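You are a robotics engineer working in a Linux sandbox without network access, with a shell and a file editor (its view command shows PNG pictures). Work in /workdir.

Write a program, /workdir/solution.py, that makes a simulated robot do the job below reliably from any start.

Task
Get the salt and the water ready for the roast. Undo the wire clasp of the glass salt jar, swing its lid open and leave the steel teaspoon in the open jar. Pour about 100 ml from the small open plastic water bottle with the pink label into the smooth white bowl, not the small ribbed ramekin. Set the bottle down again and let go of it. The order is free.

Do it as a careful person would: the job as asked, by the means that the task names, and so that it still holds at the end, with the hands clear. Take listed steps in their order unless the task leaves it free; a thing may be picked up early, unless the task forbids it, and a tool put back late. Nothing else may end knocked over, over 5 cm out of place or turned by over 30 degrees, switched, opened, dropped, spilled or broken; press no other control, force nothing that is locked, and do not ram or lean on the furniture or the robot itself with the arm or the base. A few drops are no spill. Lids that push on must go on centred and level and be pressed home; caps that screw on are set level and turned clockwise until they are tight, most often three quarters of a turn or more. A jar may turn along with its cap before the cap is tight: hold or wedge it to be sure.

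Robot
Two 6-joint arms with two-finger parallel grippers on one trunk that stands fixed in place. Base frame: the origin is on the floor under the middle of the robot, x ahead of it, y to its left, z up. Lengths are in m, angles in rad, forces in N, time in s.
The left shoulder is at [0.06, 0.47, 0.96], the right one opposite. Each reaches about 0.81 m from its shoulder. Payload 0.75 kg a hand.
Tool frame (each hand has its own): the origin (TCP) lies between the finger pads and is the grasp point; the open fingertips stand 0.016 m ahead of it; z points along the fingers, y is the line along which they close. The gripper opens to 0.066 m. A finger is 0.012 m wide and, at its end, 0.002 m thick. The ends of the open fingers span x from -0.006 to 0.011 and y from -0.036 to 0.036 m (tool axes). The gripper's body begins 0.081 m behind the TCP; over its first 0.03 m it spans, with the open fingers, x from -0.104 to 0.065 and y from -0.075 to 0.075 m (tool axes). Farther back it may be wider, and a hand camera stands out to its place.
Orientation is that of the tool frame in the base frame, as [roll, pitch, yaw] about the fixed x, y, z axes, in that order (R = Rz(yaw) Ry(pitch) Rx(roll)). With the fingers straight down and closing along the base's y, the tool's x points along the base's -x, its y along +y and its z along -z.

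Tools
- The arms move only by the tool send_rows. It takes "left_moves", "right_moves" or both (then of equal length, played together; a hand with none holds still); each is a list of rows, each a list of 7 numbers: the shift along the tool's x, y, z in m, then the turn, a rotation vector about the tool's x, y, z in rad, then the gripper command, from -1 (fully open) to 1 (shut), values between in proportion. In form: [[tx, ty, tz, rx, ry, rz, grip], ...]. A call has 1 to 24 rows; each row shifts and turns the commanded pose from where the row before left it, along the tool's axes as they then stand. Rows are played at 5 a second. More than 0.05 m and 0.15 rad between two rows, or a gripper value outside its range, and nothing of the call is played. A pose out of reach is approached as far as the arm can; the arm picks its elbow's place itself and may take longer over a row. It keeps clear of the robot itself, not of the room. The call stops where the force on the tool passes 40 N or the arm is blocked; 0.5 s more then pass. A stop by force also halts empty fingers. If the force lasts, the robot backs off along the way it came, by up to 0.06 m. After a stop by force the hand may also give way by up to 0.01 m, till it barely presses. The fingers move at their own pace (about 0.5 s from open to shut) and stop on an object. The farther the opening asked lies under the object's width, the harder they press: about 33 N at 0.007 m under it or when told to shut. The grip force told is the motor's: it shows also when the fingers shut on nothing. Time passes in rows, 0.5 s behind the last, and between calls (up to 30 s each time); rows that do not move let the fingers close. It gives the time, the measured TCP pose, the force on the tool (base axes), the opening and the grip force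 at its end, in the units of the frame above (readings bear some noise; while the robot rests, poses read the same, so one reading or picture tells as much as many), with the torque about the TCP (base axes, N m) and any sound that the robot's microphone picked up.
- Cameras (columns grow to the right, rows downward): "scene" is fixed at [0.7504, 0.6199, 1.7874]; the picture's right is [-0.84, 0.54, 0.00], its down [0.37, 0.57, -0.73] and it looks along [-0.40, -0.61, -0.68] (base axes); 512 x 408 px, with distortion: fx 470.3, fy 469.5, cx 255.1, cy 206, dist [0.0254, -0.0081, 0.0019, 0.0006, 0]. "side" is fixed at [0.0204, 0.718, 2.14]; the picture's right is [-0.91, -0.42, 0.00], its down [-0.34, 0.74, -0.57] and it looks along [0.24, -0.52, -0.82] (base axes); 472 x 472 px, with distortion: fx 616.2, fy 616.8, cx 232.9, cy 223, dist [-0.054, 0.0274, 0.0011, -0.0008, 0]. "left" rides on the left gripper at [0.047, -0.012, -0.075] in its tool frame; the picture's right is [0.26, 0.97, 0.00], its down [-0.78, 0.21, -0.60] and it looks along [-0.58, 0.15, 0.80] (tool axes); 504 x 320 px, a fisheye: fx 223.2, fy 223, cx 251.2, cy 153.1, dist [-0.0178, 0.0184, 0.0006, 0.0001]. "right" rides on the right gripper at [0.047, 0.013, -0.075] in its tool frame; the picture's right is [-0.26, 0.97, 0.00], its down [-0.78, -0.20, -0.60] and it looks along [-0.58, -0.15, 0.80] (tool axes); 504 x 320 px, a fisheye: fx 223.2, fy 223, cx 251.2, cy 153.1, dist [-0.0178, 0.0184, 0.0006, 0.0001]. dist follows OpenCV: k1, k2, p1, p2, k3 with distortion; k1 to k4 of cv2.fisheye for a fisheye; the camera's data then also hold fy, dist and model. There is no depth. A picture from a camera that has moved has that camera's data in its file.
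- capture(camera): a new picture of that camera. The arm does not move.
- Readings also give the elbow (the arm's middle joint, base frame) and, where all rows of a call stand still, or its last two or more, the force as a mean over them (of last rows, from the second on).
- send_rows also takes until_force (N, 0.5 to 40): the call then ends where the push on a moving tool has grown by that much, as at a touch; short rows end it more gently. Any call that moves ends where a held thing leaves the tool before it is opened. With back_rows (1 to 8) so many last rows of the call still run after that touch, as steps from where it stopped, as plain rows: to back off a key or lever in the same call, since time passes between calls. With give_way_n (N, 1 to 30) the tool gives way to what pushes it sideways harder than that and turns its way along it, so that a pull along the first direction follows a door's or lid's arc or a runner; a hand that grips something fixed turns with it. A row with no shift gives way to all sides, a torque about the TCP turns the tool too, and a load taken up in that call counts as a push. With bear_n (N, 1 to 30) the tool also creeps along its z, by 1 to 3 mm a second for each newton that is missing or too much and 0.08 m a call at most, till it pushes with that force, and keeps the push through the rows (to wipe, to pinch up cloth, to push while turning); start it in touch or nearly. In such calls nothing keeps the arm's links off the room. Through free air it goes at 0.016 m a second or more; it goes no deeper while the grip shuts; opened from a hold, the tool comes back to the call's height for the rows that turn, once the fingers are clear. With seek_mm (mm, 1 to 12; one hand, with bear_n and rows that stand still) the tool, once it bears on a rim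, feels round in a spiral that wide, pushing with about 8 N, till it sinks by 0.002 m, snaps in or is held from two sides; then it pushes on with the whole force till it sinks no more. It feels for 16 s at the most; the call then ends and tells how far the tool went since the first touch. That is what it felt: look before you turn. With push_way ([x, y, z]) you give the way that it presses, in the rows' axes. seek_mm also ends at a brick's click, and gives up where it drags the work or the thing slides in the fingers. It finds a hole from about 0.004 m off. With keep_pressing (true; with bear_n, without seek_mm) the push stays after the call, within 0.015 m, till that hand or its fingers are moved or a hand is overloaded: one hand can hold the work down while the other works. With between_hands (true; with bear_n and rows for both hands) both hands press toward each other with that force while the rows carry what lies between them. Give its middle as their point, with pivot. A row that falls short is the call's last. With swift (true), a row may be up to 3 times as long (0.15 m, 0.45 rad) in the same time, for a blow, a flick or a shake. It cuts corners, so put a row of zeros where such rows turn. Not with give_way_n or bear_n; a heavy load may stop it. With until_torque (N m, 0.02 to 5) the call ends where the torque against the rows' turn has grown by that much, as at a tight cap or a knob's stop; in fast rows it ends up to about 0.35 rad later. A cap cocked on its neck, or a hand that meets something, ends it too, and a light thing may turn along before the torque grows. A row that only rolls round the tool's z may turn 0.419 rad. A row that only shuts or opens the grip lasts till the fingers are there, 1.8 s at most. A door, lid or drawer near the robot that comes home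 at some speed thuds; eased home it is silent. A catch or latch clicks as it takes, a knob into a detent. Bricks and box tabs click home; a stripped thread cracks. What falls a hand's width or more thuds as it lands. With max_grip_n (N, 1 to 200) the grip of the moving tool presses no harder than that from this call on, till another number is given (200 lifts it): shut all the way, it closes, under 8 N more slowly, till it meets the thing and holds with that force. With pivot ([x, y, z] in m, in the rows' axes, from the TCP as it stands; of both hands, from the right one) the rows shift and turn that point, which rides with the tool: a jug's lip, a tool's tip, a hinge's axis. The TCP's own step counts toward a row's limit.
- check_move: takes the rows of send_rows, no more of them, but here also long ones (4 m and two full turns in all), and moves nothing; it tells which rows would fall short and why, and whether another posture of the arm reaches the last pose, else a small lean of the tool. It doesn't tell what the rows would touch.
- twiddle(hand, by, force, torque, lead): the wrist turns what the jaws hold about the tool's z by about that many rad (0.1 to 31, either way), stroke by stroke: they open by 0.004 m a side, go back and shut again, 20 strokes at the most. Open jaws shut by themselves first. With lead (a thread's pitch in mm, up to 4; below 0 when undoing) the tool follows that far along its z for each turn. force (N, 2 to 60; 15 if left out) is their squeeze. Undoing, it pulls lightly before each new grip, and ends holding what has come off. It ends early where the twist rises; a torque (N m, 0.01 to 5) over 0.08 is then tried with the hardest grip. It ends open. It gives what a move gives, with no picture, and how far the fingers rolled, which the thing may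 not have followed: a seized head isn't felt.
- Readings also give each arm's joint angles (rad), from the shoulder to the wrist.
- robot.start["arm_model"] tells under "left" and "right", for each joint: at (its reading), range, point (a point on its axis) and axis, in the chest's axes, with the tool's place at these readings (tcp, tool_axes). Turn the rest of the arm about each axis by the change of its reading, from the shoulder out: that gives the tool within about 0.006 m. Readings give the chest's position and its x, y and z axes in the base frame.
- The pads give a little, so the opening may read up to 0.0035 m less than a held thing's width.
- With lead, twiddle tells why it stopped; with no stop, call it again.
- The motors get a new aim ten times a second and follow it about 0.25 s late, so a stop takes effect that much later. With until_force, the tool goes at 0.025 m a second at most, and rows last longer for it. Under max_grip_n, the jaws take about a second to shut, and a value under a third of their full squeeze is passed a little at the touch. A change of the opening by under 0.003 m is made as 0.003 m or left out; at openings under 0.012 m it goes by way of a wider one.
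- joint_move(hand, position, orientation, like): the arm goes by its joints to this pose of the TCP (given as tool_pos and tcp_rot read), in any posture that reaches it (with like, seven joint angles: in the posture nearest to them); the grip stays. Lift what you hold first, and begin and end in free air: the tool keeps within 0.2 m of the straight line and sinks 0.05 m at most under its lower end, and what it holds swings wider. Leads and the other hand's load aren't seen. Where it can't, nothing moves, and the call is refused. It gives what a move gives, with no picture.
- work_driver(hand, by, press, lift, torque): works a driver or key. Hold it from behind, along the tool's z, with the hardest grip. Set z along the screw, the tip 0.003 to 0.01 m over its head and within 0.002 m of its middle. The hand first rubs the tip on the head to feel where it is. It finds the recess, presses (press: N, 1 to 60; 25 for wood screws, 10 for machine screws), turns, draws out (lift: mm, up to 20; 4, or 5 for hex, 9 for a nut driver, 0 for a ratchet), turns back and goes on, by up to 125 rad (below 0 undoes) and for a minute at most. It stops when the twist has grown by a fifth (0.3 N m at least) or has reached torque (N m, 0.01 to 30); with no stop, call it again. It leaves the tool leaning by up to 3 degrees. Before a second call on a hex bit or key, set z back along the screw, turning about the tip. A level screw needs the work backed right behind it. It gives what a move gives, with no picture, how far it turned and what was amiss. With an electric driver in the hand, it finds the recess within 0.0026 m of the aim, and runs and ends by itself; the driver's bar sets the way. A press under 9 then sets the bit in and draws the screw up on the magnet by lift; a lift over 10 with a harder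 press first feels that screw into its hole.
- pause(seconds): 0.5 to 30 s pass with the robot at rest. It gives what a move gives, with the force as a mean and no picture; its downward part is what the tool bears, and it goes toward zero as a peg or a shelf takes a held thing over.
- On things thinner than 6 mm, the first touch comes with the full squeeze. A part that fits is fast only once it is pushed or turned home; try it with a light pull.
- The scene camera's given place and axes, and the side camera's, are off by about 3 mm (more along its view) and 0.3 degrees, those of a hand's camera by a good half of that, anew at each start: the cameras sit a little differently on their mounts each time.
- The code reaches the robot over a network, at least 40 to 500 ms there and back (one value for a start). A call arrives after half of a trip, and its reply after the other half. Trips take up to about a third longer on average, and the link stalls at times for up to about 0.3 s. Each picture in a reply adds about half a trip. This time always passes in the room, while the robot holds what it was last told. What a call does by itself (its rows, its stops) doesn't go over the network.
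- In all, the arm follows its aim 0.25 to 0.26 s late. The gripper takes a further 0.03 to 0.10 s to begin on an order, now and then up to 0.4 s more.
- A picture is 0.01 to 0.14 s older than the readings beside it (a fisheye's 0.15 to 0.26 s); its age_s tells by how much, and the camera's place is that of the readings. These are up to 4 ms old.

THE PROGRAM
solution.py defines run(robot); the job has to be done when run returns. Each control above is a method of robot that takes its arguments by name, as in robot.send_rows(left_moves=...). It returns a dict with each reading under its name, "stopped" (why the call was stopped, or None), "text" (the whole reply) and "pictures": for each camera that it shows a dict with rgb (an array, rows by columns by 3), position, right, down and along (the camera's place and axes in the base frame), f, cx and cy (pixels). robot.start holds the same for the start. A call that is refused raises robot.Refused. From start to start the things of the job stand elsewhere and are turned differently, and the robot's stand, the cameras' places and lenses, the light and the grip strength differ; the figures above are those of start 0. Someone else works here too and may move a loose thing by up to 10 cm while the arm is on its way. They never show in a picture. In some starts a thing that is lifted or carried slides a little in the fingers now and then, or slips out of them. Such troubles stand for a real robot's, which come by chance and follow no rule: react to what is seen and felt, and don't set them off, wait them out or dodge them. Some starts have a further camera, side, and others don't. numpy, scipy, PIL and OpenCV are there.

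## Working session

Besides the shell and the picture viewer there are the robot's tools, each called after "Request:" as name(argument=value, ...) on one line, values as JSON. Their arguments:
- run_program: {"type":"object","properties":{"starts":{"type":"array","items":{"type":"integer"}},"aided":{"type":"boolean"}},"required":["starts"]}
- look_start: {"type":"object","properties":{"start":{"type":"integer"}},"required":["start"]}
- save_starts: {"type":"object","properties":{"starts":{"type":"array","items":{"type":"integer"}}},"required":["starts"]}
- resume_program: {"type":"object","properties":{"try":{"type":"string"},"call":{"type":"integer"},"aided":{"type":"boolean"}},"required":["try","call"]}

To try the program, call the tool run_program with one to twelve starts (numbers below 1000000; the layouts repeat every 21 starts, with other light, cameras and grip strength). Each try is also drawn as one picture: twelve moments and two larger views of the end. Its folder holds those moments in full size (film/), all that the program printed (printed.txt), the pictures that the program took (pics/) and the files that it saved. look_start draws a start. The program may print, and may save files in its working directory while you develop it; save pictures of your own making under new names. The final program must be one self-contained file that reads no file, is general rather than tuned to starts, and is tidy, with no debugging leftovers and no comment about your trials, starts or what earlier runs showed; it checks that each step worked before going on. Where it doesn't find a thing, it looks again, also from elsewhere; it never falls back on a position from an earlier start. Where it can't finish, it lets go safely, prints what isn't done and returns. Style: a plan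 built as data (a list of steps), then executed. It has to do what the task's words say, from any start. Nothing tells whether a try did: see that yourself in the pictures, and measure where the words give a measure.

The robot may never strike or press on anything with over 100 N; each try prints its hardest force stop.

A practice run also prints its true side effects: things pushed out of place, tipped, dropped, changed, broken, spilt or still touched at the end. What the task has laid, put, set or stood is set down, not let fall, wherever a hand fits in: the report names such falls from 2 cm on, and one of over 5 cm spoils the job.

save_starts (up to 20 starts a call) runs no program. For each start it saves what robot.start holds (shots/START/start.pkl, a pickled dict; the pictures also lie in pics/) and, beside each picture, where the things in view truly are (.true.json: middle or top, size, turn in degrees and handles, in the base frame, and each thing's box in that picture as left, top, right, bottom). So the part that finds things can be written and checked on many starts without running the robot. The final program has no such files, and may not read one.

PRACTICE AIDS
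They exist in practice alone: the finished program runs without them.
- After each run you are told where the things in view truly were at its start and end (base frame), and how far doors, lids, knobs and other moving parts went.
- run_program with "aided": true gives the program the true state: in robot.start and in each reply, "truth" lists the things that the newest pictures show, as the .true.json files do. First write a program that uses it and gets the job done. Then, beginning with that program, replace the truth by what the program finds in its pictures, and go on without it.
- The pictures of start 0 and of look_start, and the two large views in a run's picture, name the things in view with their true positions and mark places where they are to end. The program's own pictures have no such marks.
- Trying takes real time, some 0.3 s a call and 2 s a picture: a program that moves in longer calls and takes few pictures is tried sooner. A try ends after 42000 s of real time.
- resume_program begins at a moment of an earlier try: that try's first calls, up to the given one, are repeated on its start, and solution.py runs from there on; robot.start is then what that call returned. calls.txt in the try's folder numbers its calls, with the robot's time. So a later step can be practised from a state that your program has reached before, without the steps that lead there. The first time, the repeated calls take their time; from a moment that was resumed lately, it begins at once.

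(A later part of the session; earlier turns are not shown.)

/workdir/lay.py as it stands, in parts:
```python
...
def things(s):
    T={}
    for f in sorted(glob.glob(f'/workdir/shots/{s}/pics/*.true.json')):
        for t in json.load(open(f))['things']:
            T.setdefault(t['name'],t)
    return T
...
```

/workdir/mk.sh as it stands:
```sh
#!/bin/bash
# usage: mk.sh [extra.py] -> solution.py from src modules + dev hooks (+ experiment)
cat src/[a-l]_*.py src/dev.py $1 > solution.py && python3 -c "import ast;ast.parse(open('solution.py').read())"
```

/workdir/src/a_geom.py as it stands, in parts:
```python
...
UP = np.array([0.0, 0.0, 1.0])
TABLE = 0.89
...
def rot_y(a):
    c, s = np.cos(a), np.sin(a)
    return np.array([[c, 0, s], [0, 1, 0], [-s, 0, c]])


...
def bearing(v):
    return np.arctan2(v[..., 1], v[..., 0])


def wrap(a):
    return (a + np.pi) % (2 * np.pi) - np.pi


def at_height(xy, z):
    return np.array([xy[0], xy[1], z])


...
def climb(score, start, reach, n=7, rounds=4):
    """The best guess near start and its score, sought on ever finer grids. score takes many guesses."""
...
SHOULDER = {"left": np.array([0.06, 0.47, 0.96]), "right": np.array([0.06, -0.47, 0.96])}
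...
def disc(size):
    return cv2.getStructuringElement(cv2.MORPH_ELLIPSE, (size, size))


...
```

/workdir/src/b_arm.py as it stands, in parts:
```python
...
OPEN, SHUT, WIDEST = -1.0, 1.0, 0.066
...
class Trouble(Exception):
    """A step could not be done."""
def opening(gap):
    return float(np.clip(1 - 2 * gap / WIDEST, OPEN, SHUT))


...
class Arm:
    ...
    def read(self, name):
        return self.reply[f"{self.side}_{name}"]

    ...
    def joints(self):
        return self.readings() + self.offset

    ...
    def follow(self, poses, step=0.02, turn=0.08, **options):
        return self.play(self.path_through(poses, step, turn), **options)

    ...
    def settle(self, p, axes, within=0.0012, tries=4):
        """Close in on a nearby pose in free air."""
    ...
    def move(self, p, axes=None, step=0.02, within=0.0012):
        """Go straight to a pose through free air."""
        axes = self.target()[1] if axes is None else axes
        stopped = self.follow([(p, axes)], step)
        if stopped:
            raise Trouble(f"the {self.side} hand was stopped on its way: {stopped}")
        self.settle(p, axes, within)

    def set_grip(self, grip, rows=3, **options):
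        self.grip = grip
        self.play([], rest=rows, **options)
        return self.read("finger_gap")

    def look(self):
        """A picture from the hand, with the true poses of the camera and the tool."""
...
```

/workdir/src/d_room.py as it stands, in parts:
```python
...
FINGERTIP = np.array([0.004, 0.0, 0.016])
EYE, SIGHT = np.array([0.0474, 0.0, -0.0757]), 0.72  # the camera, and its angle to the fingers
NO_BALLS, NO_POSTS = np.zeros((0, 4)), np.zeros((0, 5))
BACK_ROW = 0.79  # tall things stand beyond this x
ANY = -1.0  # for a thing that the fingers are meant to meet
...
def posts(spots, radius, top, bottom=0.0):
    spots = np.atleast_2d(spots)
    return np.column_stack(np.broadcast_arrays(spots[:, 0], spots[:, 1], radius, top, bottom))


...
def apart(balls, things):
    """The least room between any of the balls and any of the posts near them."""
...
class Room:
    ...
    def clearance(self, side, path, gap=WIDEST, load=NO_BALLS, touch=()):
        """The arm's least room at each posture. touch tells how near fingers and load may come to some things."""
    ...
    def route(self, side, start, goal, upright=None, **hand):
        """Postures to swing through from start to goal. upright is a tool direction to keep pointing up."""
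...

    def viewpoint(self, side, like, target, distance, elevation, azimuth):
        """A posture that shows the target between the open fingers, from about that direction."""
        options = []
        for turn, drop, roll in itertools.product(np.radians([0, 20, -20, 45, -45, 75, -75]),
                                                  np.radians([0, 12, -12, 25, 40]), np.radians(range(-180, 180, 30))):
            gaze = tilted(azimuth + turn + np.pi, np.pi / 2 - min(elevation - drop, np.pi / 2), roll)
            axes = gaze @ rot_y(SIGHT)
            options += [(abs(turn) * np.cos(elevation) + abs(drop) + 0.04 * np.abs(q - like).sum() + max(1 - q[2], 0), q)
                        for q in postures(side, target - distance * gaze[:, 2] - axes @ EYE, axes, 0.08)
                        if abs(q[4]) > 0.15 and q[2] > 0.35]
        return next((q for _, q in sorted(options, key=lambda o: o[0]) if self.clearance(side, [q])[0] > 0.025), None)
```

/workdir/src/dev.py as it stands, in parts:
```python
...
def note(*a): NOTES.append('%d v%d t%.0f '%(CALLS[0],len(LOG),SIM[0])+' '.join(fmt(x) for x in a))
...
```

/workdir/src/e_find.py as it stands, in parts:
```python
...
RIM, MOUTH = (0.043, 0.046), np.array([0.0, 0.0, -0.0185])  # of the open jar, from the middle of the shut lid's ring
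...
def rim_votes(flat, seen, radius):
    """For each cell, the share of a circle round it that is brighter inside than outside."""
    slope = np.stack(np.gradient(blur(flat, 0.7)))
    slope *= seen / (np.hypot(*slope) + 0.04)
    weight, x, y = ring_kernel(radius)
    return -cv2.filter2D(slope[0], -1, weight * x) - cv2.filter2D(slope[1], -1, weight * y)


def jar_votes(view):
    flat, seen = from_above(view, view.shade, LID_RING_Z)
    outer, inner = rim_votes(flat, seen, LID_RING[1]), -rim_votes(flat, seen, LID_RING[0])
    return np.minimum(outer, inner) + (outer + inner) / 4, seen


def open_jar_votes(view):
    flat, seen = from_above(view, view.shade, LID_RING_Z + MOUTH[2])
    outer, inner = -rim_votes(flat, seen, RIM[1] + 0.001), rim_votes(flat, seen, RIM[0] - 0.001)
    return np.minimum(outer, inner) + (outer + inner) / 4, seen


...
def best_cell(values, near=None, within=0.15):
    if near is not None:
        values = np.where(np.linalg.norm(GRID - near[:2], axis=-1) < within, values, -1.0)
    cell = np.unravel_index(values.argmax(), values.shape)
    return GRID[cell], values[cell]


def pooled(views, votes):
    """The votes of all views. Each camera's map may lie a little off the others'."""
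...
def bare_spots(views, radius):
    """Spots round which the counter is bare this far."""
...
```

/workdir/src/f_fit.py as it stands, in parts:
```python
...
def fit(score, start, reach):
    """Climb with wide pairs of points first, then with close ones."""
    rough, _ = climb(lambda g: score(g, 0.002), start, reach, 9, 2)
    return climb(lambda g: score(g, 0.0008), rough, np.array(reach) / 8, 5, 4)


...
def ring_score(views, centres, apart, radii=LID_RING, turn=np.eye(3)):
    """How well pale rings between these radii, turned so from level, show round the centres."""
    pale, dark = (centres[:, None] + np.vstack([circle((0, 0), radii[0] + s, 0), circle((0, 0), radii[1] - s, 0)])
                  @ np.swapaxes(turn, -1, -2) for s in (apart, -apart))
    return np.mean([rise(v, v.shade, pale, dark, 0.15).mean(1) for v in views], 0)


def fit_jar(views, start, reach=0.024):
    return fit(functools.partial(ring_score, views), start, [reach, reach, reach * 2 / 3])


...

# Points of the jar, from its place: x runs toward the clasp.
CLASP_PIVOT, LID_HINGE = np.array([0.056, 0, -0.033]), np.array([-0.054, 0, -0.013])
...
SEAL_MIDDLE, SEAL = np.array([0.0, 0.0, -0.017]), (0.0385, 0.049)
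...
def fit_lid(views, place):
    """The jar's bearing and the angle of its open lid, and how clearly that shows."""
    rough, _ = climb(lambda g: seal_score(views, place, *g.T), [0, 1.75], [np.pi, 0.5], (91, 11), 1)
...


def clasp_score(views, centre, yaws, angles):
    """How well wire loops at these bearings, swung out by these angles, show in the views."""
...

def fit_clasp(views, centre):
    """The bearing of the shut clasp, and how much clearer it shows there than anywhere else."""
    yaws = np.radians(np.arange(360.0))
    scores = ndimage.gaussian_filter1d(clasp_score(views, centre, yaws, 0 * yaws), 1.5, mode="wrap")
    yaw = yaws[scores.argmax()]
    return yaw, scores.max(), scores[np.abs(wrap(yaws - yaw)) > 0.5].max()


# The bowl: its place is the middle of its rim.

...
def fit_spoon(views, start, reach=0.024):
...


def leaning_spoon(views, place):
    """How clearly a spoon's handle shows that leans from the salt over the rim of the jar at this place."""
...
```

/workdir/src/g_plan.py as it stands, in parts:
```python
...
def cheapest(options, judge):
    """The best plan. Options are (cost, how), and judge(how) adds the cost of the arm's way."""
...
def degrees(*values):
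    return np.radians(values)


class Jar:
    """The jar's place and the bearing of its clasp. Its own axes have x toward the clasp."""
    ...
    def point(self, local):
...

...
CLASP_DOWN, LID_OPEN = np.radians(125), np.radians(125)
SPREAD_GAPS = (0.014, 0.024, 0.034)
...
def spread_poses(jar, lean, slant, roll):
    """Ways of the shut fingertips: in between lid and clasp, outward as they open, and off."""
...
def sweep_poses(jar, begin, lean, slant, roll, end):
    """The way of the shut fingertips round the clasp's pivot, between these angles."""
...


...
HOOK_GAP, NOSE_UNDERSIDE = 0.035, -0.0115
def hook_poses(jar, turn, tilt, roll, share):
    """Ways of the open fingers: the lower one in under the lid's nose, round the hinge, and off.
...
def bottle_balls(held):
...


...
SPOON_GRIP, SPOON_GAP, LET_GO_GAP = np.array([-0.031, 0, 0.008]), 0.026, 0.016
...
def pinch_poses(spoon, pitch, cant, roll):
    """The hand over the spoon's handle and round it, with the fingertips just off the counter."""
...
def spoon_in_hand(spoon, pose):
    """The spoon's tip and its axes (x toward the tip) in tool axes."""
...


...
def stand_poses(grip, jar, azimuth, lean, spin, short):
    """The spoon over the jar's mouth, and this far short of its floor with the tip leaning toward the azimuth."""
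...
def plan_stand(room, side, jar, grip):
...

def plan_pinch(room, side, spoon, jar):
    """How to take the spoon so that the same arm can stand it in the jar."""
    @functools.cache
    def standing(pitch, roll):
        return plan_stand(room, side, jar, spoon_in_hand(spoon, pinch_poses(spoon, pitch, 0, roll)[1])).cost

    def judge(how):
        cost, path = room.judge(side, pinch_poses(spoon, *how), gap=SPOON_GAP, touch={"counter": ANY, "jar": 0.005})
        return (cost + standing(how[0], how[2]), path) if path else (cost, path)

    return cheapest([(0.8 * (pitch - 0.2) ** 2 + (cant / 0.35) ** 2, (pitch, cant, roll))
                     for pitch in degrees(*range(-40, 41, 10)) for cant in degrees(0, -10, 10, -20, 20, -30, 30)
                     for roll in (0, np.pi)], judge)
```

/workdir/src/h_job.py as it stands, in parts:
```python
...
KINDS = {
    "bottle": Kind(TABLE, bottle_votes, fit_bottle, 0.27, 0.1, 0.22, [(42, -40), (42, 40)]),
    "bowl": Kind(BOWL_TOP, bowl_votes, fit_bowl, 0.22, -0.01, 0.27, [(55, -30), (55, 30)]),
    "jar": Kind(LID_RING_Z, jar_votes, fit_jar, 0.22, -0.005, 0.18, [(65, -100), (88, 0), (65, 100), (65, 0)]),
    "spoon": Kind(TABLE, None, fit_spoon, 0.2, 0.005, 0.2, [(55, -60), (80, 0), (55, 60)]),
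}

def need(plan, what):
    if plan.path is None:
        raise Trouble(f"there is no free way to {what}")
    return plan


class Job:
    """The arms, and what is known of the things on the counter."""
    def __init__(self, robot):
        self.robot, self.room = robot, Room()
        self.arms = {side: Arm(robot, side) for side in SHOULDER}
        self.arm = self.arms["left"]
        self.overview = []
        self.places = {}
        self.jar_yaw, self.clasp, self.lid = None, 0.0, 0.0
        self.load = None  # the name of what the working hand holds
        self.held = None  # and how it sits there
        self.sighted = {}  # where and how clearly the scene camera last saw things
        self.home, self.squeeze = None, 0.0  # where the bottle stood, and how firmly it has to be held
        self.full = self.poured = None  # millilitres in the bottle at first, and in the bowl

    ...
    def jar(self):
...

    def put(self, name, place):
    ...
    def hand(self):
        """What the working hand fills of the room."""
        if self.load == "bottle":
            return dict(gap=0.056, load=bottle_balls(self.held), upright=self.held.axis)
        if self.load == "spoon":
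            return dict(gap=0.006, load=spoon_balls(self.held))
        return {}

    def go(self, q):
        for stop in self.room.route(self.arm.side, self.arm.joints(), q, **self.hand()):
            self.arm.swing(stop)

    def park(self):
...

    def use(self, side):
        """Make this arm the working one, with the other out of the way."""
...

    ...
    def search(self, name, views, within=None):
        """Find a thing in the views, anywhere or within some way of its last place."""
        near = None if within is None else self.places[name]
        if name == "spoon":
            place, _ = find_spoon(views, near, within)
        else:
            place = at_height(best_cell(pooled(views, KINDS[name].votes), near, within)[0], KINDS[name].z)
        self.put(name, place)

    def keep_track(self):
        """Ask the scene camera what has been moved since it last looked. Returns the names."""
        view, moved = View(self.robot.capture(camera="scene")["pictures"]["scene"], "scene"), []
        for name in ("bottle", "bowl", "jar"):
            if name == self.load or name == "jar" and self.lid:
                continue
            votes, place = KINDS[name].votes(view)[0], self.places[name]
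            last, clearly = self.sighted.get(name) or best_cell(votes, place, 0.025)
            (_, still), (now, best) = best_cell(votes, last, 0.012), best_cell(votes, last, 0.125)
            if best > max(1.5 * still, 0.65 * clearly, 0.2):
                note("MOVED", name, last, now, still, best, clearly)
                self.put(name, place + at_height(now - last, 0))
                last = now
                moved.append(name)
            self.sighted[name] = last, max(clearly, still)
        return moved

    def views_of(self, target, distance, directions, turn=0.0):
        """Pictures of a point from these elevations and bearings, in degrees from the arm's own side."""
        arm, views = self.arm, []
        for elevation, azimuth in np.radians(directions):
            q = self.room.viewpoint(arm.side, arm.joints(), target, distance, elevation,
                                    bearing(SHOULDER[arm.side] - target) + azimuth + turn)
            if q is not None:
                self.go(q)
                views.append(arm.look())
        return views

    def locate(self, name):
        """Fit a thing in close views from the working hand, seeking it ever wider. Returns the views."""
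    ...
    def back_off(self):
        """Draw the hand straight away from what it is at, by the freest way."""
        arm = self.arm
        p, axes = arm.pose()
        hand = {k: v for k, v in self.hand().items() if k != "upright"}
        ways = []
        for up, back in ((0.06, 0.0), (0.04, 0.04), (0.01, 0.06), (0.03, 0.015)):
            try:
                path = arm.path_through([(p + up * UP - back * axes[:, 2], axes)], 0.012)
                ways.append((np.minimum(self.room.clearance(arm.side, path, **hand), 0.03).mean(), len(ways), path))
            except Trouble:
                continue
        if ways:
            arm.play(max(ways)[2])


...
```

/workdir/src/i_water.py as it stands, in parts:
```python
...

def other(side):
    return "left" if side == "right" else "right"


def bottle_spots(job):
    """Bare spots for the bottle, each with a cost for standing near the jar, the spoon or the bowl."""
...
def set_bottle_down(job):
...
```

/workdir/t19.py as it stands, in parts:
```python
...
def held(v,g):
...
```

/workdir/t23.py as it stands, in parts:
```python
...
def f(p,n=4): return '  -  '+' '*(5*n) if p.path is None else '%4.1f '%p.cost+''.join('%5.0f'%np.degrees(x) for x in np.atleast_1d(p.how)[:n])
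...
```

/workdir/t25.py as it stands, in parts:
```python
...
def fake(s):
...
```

```bash
cd /workdir; python3 - <<'E'
p='src/g_plan.py'; s=open(p).read()
old=s[s.index('def plan_pinch('):]
new='''PINCHES = [(0.8 * (pitch - 0.2) ** 2 + (cant / 0.35) ** 2, (pitch, cant, roll))
           for pitch in degrees(*range(-40, 41, 10)) for cant in degrees(0, -10, 10, -20, 20, -30, 30)
           for roll in (0, np.pi)]


def judge_pinch(room, side, spoon, how):
    return room.judge(side, pinch_poses(spoon, *how), gap=SPOON_GAP, touch={"counter": ANY, "jar": 0.005})


def plan_pinch(room, side, spoon, sequel):
    """How to take the spoon. sequel(how) is the cost of what the arm is to do with it then."""
    def judge(how):
        cost, path = judge_pinch(room, side, spoon, how)
        return (cost + sequel(how), path) if path else (cost, path)

    return cheapest(PINCHES, judge)


def then_standing(room, side, jar):
    @functools.cache
    def cost(pitch, roll):
        spoon = np.zeros(4)
        return plan_stand(room, side, jar, spoon_in_hand(spoon, pinch_poses(spoon, pitch, 0, roll)[1])).cost

    return lambda how: cost(how[0], how[2])


def then_laying(room, side, place):
    return lambda how: judge_pinch(room, side, place, how)[0]
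'''
s=s.replace(old,new); open(p,'w').write(s)

p='src/d_room.py'; s=open(p).read()
s=s.replace('''EYE, SIGHT = np.array([0.0474, 0.0, -0.0757]), 0.72  # the camera, and its angle to the fingers
''','''EYE = np.array([0.0474, 0.0, -0.0757])
BETWEEN_FINGERS, PAST_FINGERTIPS = 0.72, 0.17  # angles to the fingers at which the camera sees freely
''')
s=s.replace('''    def viewpoint(self, side, like, target, distance, elevation, azimuth):
        """A posture that shows the target between the open fingers, from about that direction."""
''','''    def viewpoint(self, side, like, target, distance, elevation, azimuth, **hand):
        """A posture from which the hand's camera sees the target, from about that direction."""
''')
s=s.replace("axes = gaze @ rot_y(SIGHT)","axes = gaze @ rot_y(PAST_FINGERTIPS if hand else BETWEEN_FINGERS)")
s=s.replace('''        return next((q for _, q in sorted(options, key=lambda o: o[0]) if self.clearance(side, [q])[0] > 0.025), None)''',
'''        options.sort(key=lambda option: option[0])
        return next((q for _, q in options if self.clearance(side, [q], **hand)[0] > 0.025), None)''')
open(p,'w').write(s)

p='src/e_find.py'; s=open(p).read()
s=s.replace('''    outer, inner = -rim_votes(flat, seen, RIM[1] + 0.001), rim_votes(flat, seen, RIM[0] - 0.001)
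    return np.minimum(outer, inner) + (outer + inner) / 4, seen
''','''    outer, inner = -rim_votes(flat, seen, RIM[1] + 0.001), rim_votes(flat, seen, RIM[0] - 0.001)
    return np.maximum(cv2.dilate(np.minimum(outer, inner) + (outer + inner) / 4, disc(5)), jar_votes(view)[0]), seen
''')
open(p,'w').write(s)

p='src/f_fit.py'; s=open(p).read()
old=s[s.index('def fit_jar('):s.index('# Points of the jar')]
new='''def rim_score(views, centres, apart):
    """The open jar is known by the thin dark line of its rim."""
    return -ring_score(views, centres + MOUTH, apart, RIM)


def fit_shut_jar(views, start, reach):
    return fit(functools.partial(ring_score, views), start, [reach, reach, reach * 2 / 3])


def fit_open_jar(views, start, reach):
    rough, _ = climb(lambda g: rim_score(views, g, 0.0015), start, [reach, reach, reach / 2], (17, 17, 5), 1)
    return climb(lambda g: rim_score(views, g, 0.001), rough, [0.003, 0.003, 0.006], 5, 4)


def fit_jar(views, start, reach=0.024):
    return max(fit_shut_jar(views, start, reach), fit_open_jar(views, start, reach), key=lambda found: found[1])


def is_open(views, place):
    return rim_score(views, place[None], 0.001)[0] > ring_score(views, place[None], 0.001)[0]


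'''
s=s.replace(old,new)
old=s[s.index('def fit_clasp('):s.index('# The bowl: its place')]
new='''def find_clasp(views, centre, angle):
    """The bearing at which the clasp shows best, swung out by this angle."""
    yaws = np.radians(np.arange(360.0))
    scores = clasp_score(views, centre, yaws, np.full(360, angle))
    return yaws[ndimage.gaussian_filter1d(scores, 1.5, mode="wrap").argmax()]


def fit_clasp(views, centre, yaw):
    """The bearing of the clasp and the angle by which it is swung out, and how clearly that shows."""
    return climb(lambda g: clasp_score(views, centre, *g.T), [yaw, 1.3], [0.2, 1.3], (11, 41), 2)


'''
s=s.replace(old,new); open(p,'w').write(s)

p='src/h_job.py'; s=open(p).read()
s=s.replace('''        self.load = None  # the name''','''        self.studied = None  # the side of the arm whose close views of the jar still hold
        self.load = None  # the name''')
s=s.replace('''            return dict(gap=0.056, load=bottle_balls(self.held), upright=self.held.axis)
''','''            return dict(gap=0.056, load=bottle_balls(self.held))
''')
s=s.replace('''        for stop in self.room.route(self.arm.side, self.arm.joints(), q, **self.hand()):
''','''        upright = self.held.axis if self.load == "bottle" else None
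        for stop in self.room.route(self.arm.side, self.arm.joints(), q, upright, **self.hand()):
''')
s=s.replace('''        hand = {k: v for k, v in self.hand().items() if k != "upright"}
''','')
s=s.replace("self.room.clearance(arm.side, path, **hand), 0.03)","self.room.clearance(arm.side, path, **self.hand()), 0.03)")
s=s.replace('''            place = at_height(best_cell(pooled(views, KINDS[name].votes), near, within)[0], KINDS[name].z)
''','''            votes = open_jar_votes if name == "jar" and self.lid else KINDS[name].votes
            place = at_height(best_cell(pooled(views, votes), near, within)[0], KINDS[name].z)
''')
s=s.replace('''bearing(SHOULDER[arm.side] - target) + azimuth + turn)''','''bearing(SHOULDER[arm.side] - target) + azimuth + turn, **self.hand())''')
s=s.replace('''                last = now
                moved.append(name)
''','''                last = now
                moved.append(name)
                self.studied = None if name == "jar" else self.studied
''')
s=s.replace('''def need(plan, what):''','''def other(side):
    return "left" if side == "right" else "right"


def need(plan, what):''')
open(p,'w').write(s)
p='src/i_water.py'; s=open(p).read()
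s=s.replace('''def other(side):
    return "left" if side == "right" else "right"


''','')
open(p,'w').write(s)
E
cat > src/j_jar.py <<'E'


# ---------------------------------------------------------------- the jar

CLASP_UNDONE, CLASP_CLEAR, LID_STAYS = degrees(40, 95, 95)


def study_clasp(job, views):
    place = job.places["jar"]
    for sure in (job.jar_yaw is not None, False):
        yaw = job.jar_yaw if sure else find_clasp(views, place, job.clasp)
        loop = Jar(place, yaw).point(CLASP_PIVOT + [0.015, 0, 0.015])
        front = np.degrees(wrap(yaw - bearing(SHOULDER[job.arm.side] - loop)))
        views = views + job.views_of(loop, 0.17, [(50, front - 60), (50, front + 60)])
        (yaw, angle), score = fit_clasp(views, place, yaw)
        note("clasp", np.degrees([yaw, angle]), score)
        if score > 0.16:
            job.jar_yaw, job.clasp, job.lid = yaw, angle, 0.0
            return
    raise Trouble("the clasp is not to be seen")


def study_lid(job, views):
    place = job.places["jar"]
    if job.jar_yaw is not None:
        seal = job.jar.point(LID_HINGE + rot_y(-LID_OPEN) @ (SEAL_MIDDLE - LID_HINGE))
        front = np.degrees(wrap(job.jar_yaw - bearing(SHOULDER[job.arm.side] - seal)))
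        views = views + job.views_of(seal, 0.2, [(65, front)])
    (yaw, angle), score = fit_lid(views, place)
    note("lid", np.degrees([yaw, angle]), score)
    if score < 0.12:
        raise Trouble("the lid is not to be seen")
    job.jar_yaw, job.lid = yaw, angle


def study_jar(job):
    """Fit the jar, and its clasp or its open lid, in close views from the working hand."""
    views = job.locate("jar")
    (study_lid if is_open(views, job.places["jar"]) else study_clasp)(job, views)
    job.put("jar", job.places["jar"])
    job.studied = job.arm.side


def best_arm(job, planner):
    """The side whose arm does a move best, and its plan."""
    plans = {side: planner(job.room, side, job.jar) for side in job.arms}
    side = min(plans, key=lambda s: plans[s].cost + 0.3 * (s != job.arm.side))
    note("arms", {s: (p.cost, p.how) for s, p in plans.items()})
    return side, plans[side]


def go_to_jar(job, planner, what):
    """Bring the arm that does a move best to its beginning. Returns how the move is to be done."""
    side, plan = best_arm(job, planner)
    need(plan, what)
    if side != job.studied:
        job.use(side)
        study_jar(job)
        plan = need(planner(job.room, side, job.jar), what)
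    job.go(plan.path[0])
    job.studied = None
    if "jar" in job.keep_track():
        raise Trouble("the jar has been moved")
    return plan.how


def spread_clasp(job):
    """Wedge the shut fingertips between lid and clasp and open them, so that the jar takes no push."""
    how = go_to_jar(job, plan_spread, "reach the clasp")
    arm, (wedge, spread, off) = job.arm, spread_poses(job.jar, *how)
    arm.settle(*wedge[0])
    place, score = fit_shut_jar([arm.look()], job.places["jar"], 0.008)
    note("jar at hand", place, score, place - job.places["jar"])
    if score < 0.15:
        raise Trouble("the jar is no longer where it was seen")
    arm.set_grip(SHUT, 5, max_grip_n=200)
    arm.move(*wedge[1], step=0.01, within=0.0008)
    arm.follow(wedge[2:], step=0.004, rest=2)
    note("wedged", (arm.pose()[0] - wedge[-1][0]) @ job.jar.axes, arm.read("contact_force"))
    for gap, pose in zip(SPREAD_GAPS, spread):
        arm.grip = opening(gap)
        arm.follow([pose], rest=3)
    note("spread", arm.read("finger_gap"), (arm.pose()[0] - pose[0]) @ job.jar.axes)
    arm.move(*off[0], step=0.012, within=0.005)


def sweep_clasp(job, planner):
    """Push the loose clasp down, out of the lid's way."""
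    how = go_to_jar(job, planner, "push the clasp down")
    arm, (above, *arc, off, away) = job.arm, sweep_poses(job.jar, *how)
    arm.settle(*above)
    note("jar at hand", fit_shut_jar([arm.look()], job.places["jar"], 0.008))
    arm.set_grip(SHUT, 5)
    arm.move(*arc[0], step=0.008)
    arm.follow(arc[1:], step=0.005)
    note("swept", (arm.pose()[0] - arc[-1][0]) @ job.jar.axes)
    arm.follow([off, away], step=0.01)


def undo_clasp(job):
    job.use(min(job.arms, key=lambda side: np.linalg.norm(job.places["jar"] - SHOULDER[side])))
    study_jar(job)
    if job.clasp < CLASP_UNDONE:
        spread_clasp(job)
        study_jar(job)
    if job.clasp < CLASP_UNDONE:
        raise Trouble("the clasp is still shut")


def clear_clasp(job):
    """Get the clasp out of the lid's way, where a hand can reach it."""
    if job.studied is None:
        study_jar(job)
    planner = functools.partial(plan_sweep, begin=job.clasp - 0.45)
    if job.clasp < CLASP_CLEAR and not job.lid and best_arm(job, planner)[1].path:
        sweep_clasp(job, planner)
        study_jar(job)


def hook_lid(job):
    """Lift the lid by its wire nose with the lower finger, till it falls open against the upper one."""
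    how = go_to_jar(job, plan_hook, "reach the lid")
    arm, (enter, lift, leave) = job.arm, hook_poses(job.jar, *how)
    arm.settle(*enter[0])
    note("jar at hand", fit_shut_jar([arm.look()], job.places["jar"], 0.008))
    arm.set_grip(opening(HOOK_GAP))
    arm.move(*enter[1], step=0.01, within=0.0008)
    arm.follow(enter[2:], step=0.005)
    note("under", (arm.pose()[0] - enter[-1][0]) @ job.jar.axes, arm.read("contact_force"))
    job.lid = LID_OPEN
    job.put("jar", job.places["jar"])
    arm.follow(lift, step=0.008, turn=0.07, rest=3)
    note("lifted", (arm.pose()[0] - lift[-1][0]) @ job.jar.axes, arm.read("contact_force"))
    arm.follow(leave, step=0.01)


def open_lid(job):
    clear_clasp(job)
    if job.lid < LID_STAYS:
        hook_lid(job)
        study_jar(job)
    if job.lid < LID_STAYS:
        raise Trouble("the lid has not stayed open")
E
cat > src/k_spoon.py <<'E'


# ---------------------------------------------------------------- the spoon

SPOON_GAPS = (0.002, 0.013)


def spoon_spots(job):
    """Poses in which the spoon can be laid on the bare counter, well away from other things."""
    others = np.vstack([v for k, v in job.room.things.items() if k != "counter"])
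    spots = [spot for spot in bare_spots(job.overview, 0.06)[::2]
             if apart(np.array([[*spot, TABLE + 0.04, 0.07]]), others) > 0.015]
    return [np.r_[spot, TABLE, yaw] for spot in spots for yaw in degrees(*range(0, 360, 45))]


def plan_spoon(job):
    """The arm that stands the spoon in the jar, and a pose if the other arm is to lay it there first."""
    room, spoon = job.room, job.places["spoon"]
    standing = {side: then_standing(room, side, job.jar) for side in job.arms}

    def judge(how):
        side, spot = how
        cost, path, _ = plan_pinch(room, side, spoon if spot is None else spot, standing[side])
        if path and spot is not None:
            cost += plan_pinch(room, other(side), spoon, then_laying(room, other(side), spot)).cost
        return cost, path

    far = max(job.arms, key=lambda side: np.linalg.norm(spoon[:3] - SHOULDER[side]))
    return cheapest([(0.2 * (side != job.arm.side), (side, None)) for side in job.arms]
                    + [(1.0 + 3 * np.linalg.norm(spot[:2] - [0.4, 0]), (far, spot)) for spot in spoon_spots(job)], judge)


def check_spoon(job):
    if not SPOON_GAPS[0] < job.arm.read("finger_gap") < SPOON_GAPS[1]:
        raise Trouble("the spoon is not in the fingers")


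def take_spoon(job, sequel):
    job.locate("spoon")
    arm, spoon = job.arm, job.places["spoon"]
    plan = need(plan_pinch(job.room, arm.side, spoon, sequel), "take the spoon")
    note("pinch", plan.cost, np.degrees(plan.how))
    job.go(plan.path[0])
    arm.settle(*pinch_poses(spoon, *plan.how)[0])
    spoon, score = fit_spoon([arm.look()], spoon, 0.006)
    note("spoon at hand", spoon, score, spoon - job.places["spoon"])
    if score < 0.25:
        raise Trouble("the spoon is no longer where it was seen")
    job.put("spoon", spoon)
    _, (p, axes), raised = pinch_poses(spoon, *plan.how)
    arm.set_grip(opening(SPOON_GAP))
    arm.move(p + 0.008 * UP, axes, step=0.01, within=0.0008)
    arm.follow([(p - 0.002 * UP, axes)], step=0.003, rest=2)
    note("down", arm.pose()[0] - p, arm.read("contact_force"))
    arm.set_grip(SHUT, 6, max_grip_n=200)
    note("gap", arm.read("finger_gap"))
    check_spoon(job)
    job.load, job.held, job.pinch = "spoon", spoon_in_hand(spoon, arm.pose()), plan.how
    arm.move(*raised, step=0.01, within=0.005)
    check_spoon(job)


def lay_spoon(job, spot):
    arm = job.arm
    _, path = judge_pinch(job.room, arm.side, spot, job.pinch)
    if path is None:
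        raise Trouble("there is no free way to lay the spoon down")
    over, (p, axes), _ = pinch_poses(spot, *job.pinch)
    job.go(path[-1])
    job.put("spoon", spot)
    check_spoon(job)
    arm.move(p + 0.008 * UP, axes, step=0.01)
    arm.follow([(p, axes)], step=0.003, rest=2)
    arm.set_grip(opening(SPOON_GAP), 4)
    job.load = None
    arm.move(*over, step=0.01, within=0.005)


def lower_spoon(job):
    """Stand the held spoon in the jar, once the jar is seen to be where it was."""
    arm = job.arm
    views = job.views_of(job.jar.point(MOUTH), 0.22, [(75, 0)])
    check_spoon(job)
    note("jar before spoon", views and fit_open_jar(views, job.places["jar"], 0.008), job.places["jar"])
    if views and fit_open_jar(views, job.places["jar"], 0.008)[1] < 0.2:
        raise Trouble("the jar is no longer where it was seen")
    plan = need(plan_stand(job.room, arm.side, job.jar, job.held), "stand the spoon in the jar")
    note("stand", plan.cost, plan.how)
    (over, deep, down), away = stand_poses(job.held, job.jar, *plan.how)
    job.go(plan.path[0])
    arm.settle(*over)
    check_spoon(job)
    arm.move(*deep, step=0.01, within=0.003)
    arm.follow([down], step=0.005, rest=2)
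    note("in", arm.pose()[0] - down[0], arm.read("contact_force"))
    arm.set_grip(opening(LET_GO_GAP), 5)
    job.load = None
    arm.move(*away, step=0.01, within=0.005)


def spoon_in_jar(job):
    job.room.things["spoon"] = posts(job.places["jar"], 0.06, job.places["jar"][2] + 0.025)
    score = leaning_spoon(job.locate("jar"), job.places["jar"])
    note("leaning", score)
    del job.room.things["spoon"]
    return score > 0.33


def stand_spoon(job):
    if job.load == "spoon":
        lay_spoon(job, job.places["spoon"])
    side, spot = need(plan_spoon(job), "take the spoon to the jar").how
    note("spoon plan", side, spot)
    if spot is not None:
        job.use(other(side))
        take_spoon(job, then_laying(job.room, other(side), spot))
        lay_spoon(job, spot)
    job.use(side)
    if job.studied != side:
        study_jar(job)
    take_spoon(job, then_standing(job.room, side, job.jar))
    lower_spoon(job)
    if not spoon_in_jar(job):
        raise Trouble("the spoon does not show in the jar")
E
cat > t43.py <<'E'
from t25 import *
for s in map(int,sys.argv[1:]):
    job=fake(s); job.clasp,job.lid=CLASP_DOWN,LID_OPEN; job.put('jar',job.places['jar']); job.arm=type('A',(),dict(side='left')); t=time.time(); p=plan_spoon(job)
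    print(s,'%.2f'%p.cost,p.how,job.places['spoon'],len(spoon_spots(job))//8,'%.1fs'%(time.time()-t),flush=True)
E
(timeout 550 python3 t43.py 0 1 2 3 4 5 6 7 8 9 10 > /tmp/o1 2>&1 &  timeout 550 python3 t43.py 11 12 13 14 15 16 17 18 19 20 > /tmp/o2 2>&1; wait); cat /tmp/o1 /tmp/o2 | cut -c1-170
```

```text
0 0.33 ('right', None) [0.372  0.078  0.89   0.7854] 57 4.0s
1 3.14 ('right', array([0.48  , 0.12  , 0.89  , 0.7854])) [0.461  0.04   0.89   2.0944] 63 5.5s
2 4.29 ('right', None) [ 0.374  -0.083   0.89    1.6232] 68 95.7s
3 0.11 ('left', None) [0.371 0.224 0.89  1.85 ] 5 1.0s
4 2.15 ('left', None) [0.409  0.116  0.89   1.8326] 9 2.6s
5 1.60 ('left', None) [ 0.458   0.082   0.89   -0.8203] 50 7.2s
6 1.91 ('left', None) [0.364  0.091  0.89   0.8552] 15 4.5s
7 1.84 ('left', None) [ 0.446   0.123   0.89   -0.9774] 12 7.5s
8 0.16 ('left', None) [0.34   0.193  0.89   0.5061] 25 0.5s
9 0.09 ('left', None) [ 0.388  0.231  0.89  -0.192] 2 1.1s
10 0.33 ('left', None) [ 0.342   0.155   0.89   -0.1047] 10 4.5s
11 2.49 ('left', None) [ 0.361  -0.021   0.89   -2.7925] 50 60.8s
12 0.60 ('left', None) [ 0.461   0.199   0.89   -0.6981] 34 1.7s
13 1.30 ('right', array([0.42, 0.02, 0.89, 0.  ])) [ 0.489   0.071   0.89   -0.8029] 57 9.1s
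14 0.50 ('left', None) [ 0.398   0.177   0.89   -1.6057] 3 2.9s
15 0.90 ('left', None) [0.488  0.26   0.89   1.1345] 11 3.2s
16 1.98 ('right', array([0.42  , 0.12  , 0.89  , 0.7854])) [0.438  0.031  0.89   3.0543] 65 7.3s
17 1.53 ('left', None) [0.343  0.206  0.89   2.5831] 8 4.1s
18 1.22 ('left', None) [ 0.405   0.003   0.89   -0.5411] 59 3.0s
19 2.98 ('right', None) [ 0.406  -0.009   0.89    1.6406] 16 25.9s
20 1.45 ('left', None) [ 0.424   0.15    0.89   -0.2618] 41 9.1s
```

```bash
cd /workdir; cat > t44.py <<'E'
from t25 import *
for s in map(int,sys.argv[1:]):
    job=fake(s); job.clasp,job.lid=CLASP_DOWN,LID_OPEN; job.put('jar',job.places['jar']); t=time.time(); sp=job.places['spoon']
    out='%2d jar %s yaw %.0f sp %s %.0f'%(s,job.places['jar'][:2],np.degrees(job.jar_yaw),sp[:2],np.degrees(sp[3]))
    for side in job.arms:
        p=plan_pinch(job.room,side,sp,lambda h:0); st=then_standing(job.room,side,job.jar)
        out+=' | %s pinch %s stand %.1f'%(side[0],f(p,3),min(st(h) for _,h in PINCHES))
    print(out,'%.1fs'%(time.time()-t),flush=True)
E
(timeout 550 python3 t44.py 1 2 4 6 7 > /tmp/o1 2>&1 &  timeout 550 python3 t44.py 11 13 16 19 17 > /tmp/o2 2>&1; wait); cat /tmp/o1 /tmp/o2 | cut -c1-190
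```

```text
 1 jar [ 0.478 -0.149] yaw -115 sp [0.461 0.04 ] 120 | l pinch  0.4   -30    0    0 stand 1.8 | r pinch   -                  stand 0.0 7.6s
 2 jar [ 0.457 -0.123] yaw 88 sp [ 0.374 -0.083] 93 | l pinch  1.9   -40  -20  180 stand 1.4 | r pinch  2.0   -30  -20  180 stand 0.4 8.5s
 4 jar [ 0.46 -0.02] yaw -180 sp [0.409 0.116] 105 | l pinch  0.2   -20    0    0 stand 0.5 | r pinch   -                  stand 0.1 7.2s
 6 jar [ 0.395 -0.042] yaw -176 sp [0.364 0.091] 49 | l pinch  0.2   -20    0  180 stand 0.3 | r pinch  1.7    30  -20  180 stand 0.0 7.3s
 7 jar [ 0.411 -0.059] yaw -30 sp [0.446 0.123] -56 | l pinch  0.0    10    0    0 stand 1.8 | r pinch   -                  stand 0.2 12.5s
11 jar [ 0.404 -0.134] yaw -177 sp [ 0.361 -0.021] -160 | l pinch  1.0    10   10    0 stand 1.3 | r pinch  1.5   -30   20  180 stand 0.0 7.9s
13 jar [ 0.387 -0.161] yaw -204 sp [0.489 0.071] -46 | l pinch  0.1    10    0    0 stand 1.3 | r pinch   -                  stand 0.0 8.2s
16 jar [ 0.45 -0.22] yaw -218 sp [0.438 0.031] 175 | l pinch  0.4   -30    0    0 stand 2.5 | r pinch  1.2   -30  -10    0 stand 0.0 7.1s
19 jar [ 0.606 -0.093] yaw -4 sp [ 0.406 -0.009] 94 | l pinch  0.4   -30    0    0 stand 3.1 | r pinch  0.4     0  -10  180 stand 2.0 11.5s
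17 jar [0.427 0.07 ] yaw 4 sp [0.343 0.206] 148 | l pinch  0.3   -20    0  180 stand 0.2 | r pinch   -                  stand 1.5 11.5s
```

```bash
cd /workdir; python3 - <<'E'
p='src/k_spoon.py'; s=open(p).read()
old=s[s.index('def plan_spoon('):s.index('def check_spoon(')]
new='''def plan_spoon(job):
    """The arm that stands the spoon in the jar and, where that helps, an arm that first lays it at a better spot."""
    room, spoon = job.room, job.places["spoon"]
    standing = {side: then_standing(room, side, job.jar) for side in job.arms}
    direct = cheapest([(0.2 * (side != job.arm.side), (side, None, None)) for side in job.arms],
                      lambda how: plan_pinch(room, how[0], spoon, standing[how[0]])[:2])
    if direct.cost < RELAY_COST + 0.5:
        return direct
    taking, first = min((plan_pinch(room, side, spoon, lambda how: 0).cost, side) for side in job.arms)
    least, second = min((min(standing[side](how) for _, how in PINCHES), side) for side in job.arms)
    if direct.cost <= RELAY_COST + taking + least:
        return direct

    def judge(how):
        cost, path, _ = plan_pinch(room, second, how[2], standing[second])
        if path:
            cost += plan_pinch(room, first, spoon, then_laying(room, first, how[2])).cost
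        return cost - taking - least, path

    def remoteness(spot):
        return 3 * sum(max(np.linalg.norm(spot[:3] - SHOULDER[side]) - 0.5, 0) for side in (first, second))

    relay = cheapest([(RELAY_COST + taking + least + remoteness(spot), (second, first, spot))
                      for spot in sorted(spoon_spots(job), key=remoteness)[:160]], judge)
    return min(direct, relay, key=lambda plan: plan.cost - (plan.path and plan is relay and remoteness(plan.how[2]) or 0))


'''
new=new.replace('''    return min(direct, relay, key=lambda plan: plan.cost - (plan.path and plan is relay and remoteness(plan.how[2]) or 0))
''','''    return min(direct, relay, key=lambda plan: plan.cost)
''').replace("RELAY_COST + taking + least + remoteness(spot), (second","RELAY_COST + taking + least + remoteness(spot) / 2, (second")
s=s.replace(old,new)
s=s.replace("SPOON_GAPS = (0.002, 0.013)\n","SPOON_GAPS, RELAY_COST = (0.002, 0.013), 0.8\n")
s=s.replace('''    side, spot = need(plan_spoon(job), "take the spoon to the jar").how
    note("spoon plan", side, spot)
    if spot is not None:
        job.use(other(side))
        take_spoon(job, then_laying(job.room, other(side), spot))
''','''    side, helper, spot = need(plan_spoon(job), "take the spoon to the jar").how
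    note("spoon plan", side, helper, spot)
    if helper:
        job.use(helper)
        take_spoon(job, then_laying(job.room, helper, spot))
''')
open(p,'w').write(s)
E
(timeout 550 python3 t43.py 1 2 4 5 6 7 > /tmp/o1 2>&1 &  timeout 550 python3 t43.py 11 13 16 17 19 20 > /tmp/o2 2>&1; wait); cat /tmp/o1 /tmp/o2 | cut -c1-170; cat x1.py x2.py
```

```text
1 2.92 ('right', 'left', array([0.48  , 0.12  , 0.89  , 0.7854])) [0.461  0.04   0.89   2.0944] 63 9.2s
2 4.29 ('right', None, None) [ 0.374  -0.083   0.89    1.6232] 68 9.9s
4 2.15 ('left', None, None) [0.409  0.116  0.89   1.8326] 9 7.5s
5 1.60 ('left', None, None) [ 0.458   0.082   0.89   -0.8203] 50 14.1s
6 1.91 ('left', None, None) [0.364  0.091  0.89   0.8552] 15 8.4s
7 1.84 ('left', None, None) [ 0.446   0.123   0.89   -0.9774] 12 13.7s
11 2.49 ('left', None, None) [ 0.361  -0.021   0.89   -2.7925] 50 11.7s
13 1.31 ('right', 'left', array([0.42, 0.02, 0.89, 0.  ])) [ 0.489   0.071   0.89   -0.8029] 57 10.2s
16 1.72 ('right', 'left', array([0.42  , 0.12  , 0.89  , 0.7854])) [0.438  0.031  0.89   3.0543] 65 7.8s
17 1.31 ('left', 'left', array([0.42  , 0.42  , 0.89  , 4.7124])) [0.343  0.206  0.89   2.5831] 8 12.0s
19 2.98 ('right', None, None) [ 0.406  -0.009   0.89    1.6406] 16 11.5s
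20 1.45 ('left', None, None) [ 0.424   0.15    0.89   -0.2618] 41 11.5s
PLAN=PLAN[:3]+PLAN[-1:]
def _run(robot):
    robot.start=dict(robot.start,pictures=robot.capture(camera='right')['pictures']); arm=Arm(robot,'right'); arm.grip=SHUT; arm.trim*=0
    q0=arm.joints(); p0,A=arm.pose(); note('start',q0)
    def rep(k): note(k,'got',arm.joints()-q0,arm.read('contact_force'),arm.read('moment'),arm.pose()[0][2],arm.reply['stopped'] and 'STOP')
    for k in range(1,7):
        arm._send(arm.path_through([(p0+.015*k*UP,A)],.008),1,{}); rep(k)
    for lift,step in((.03,.03),(.06,.03),(.06,.01)):
        arm._send(arm.path_through([(p0+.004*UP,A)],.01),1,{}); arm.learn(); arm._send(arm.path_through([(p0+.004*UP,A)],.01),15,{}); rep('down')
        arm._send(arm.path_through([(p0+lift*UP,A)],step),2,{}); rep((lift,step))
```

```bash
cd /workdir; sed -i 's/SPOON_GAPS, RELAY_COST = (0.002, 0.013), 0.8/SPOON_GAPS, RELAY_COST = (0.002, 0.013), 1.0/' src/k_spoon.py
python3 - <<'E'
p='src/h_job.py'; s=open(p).read()
s=s.replace('''        self.held = None  # and how it sits there
''','''        self.held = None  # and how it sits there
        self.pinch = None  # how the spoon was last taken
''')
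open(p,'w').write(s)
E
cat > src/l_run.py <<'E'


# ---------------------------------------------------------------- the plan

def clear_hands(job):
    set_bottle_down(job)
    if job.load == "spoon":
        lay_spoon(job, job.places["spoon"])
    job.park()


Step = collections.namedtuple("Step", "name do tries needs")
PLAN = [
    Step("look round the counter", look_round, 2, None),
    Step("pour 100 ml of water into the white bowl", pour_water, 4, look_round),
    Step("set the bottle down", set_bottle_down, 3, look_round),
    Step("undo the clasp", undo_clasp, 4, set_bottle_down),
    Step("swing the lid open", open_lid, 4, undo_clasp),
    Step("leave the teaspoon in the jar", stand_spoon, 5, open_lid),
    Step("take the hands away", clear_hands, 3, None),
]


def recover(job):
    """After trouble: know what the hand still holds, and draw it back."""
    arm, job.studied = job.arm, None
    if job.load and arm.read("finger_gap") < {"bottle": 0.02, "spoon": SPOON_GAPS[0]}[job.load]:
        job.load = None
    if job.load is None:
        arm.set_grip(OPEN if arm.read("finger_gap") > 0.04 else min(arm.grip, opening(SPOON_GAP)))
    job.back_off()


def run(robot):
    job, done = Job(robot), {None}
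    for step in PLAN:
        trouble = "an earlier step is not done"
        for _ in range(step.tries if step.needs in done else 0):
            try:
                note("STEP", step.name)
                step.do(job)
                done.add(step.do)
                break
            except (Trouble, robot.Refused) as error:
                trouble = error
                note("TROUBLE", error)
                recover(job)
        if step.do not in done:
            print(f"Not done: {step.name} ({trouble}).")
E
echo 'PLAN=PLAN[:1]+PLAN[2:]' > x3.py; ./mk.sh x3.py
```

```text
(no output)
```

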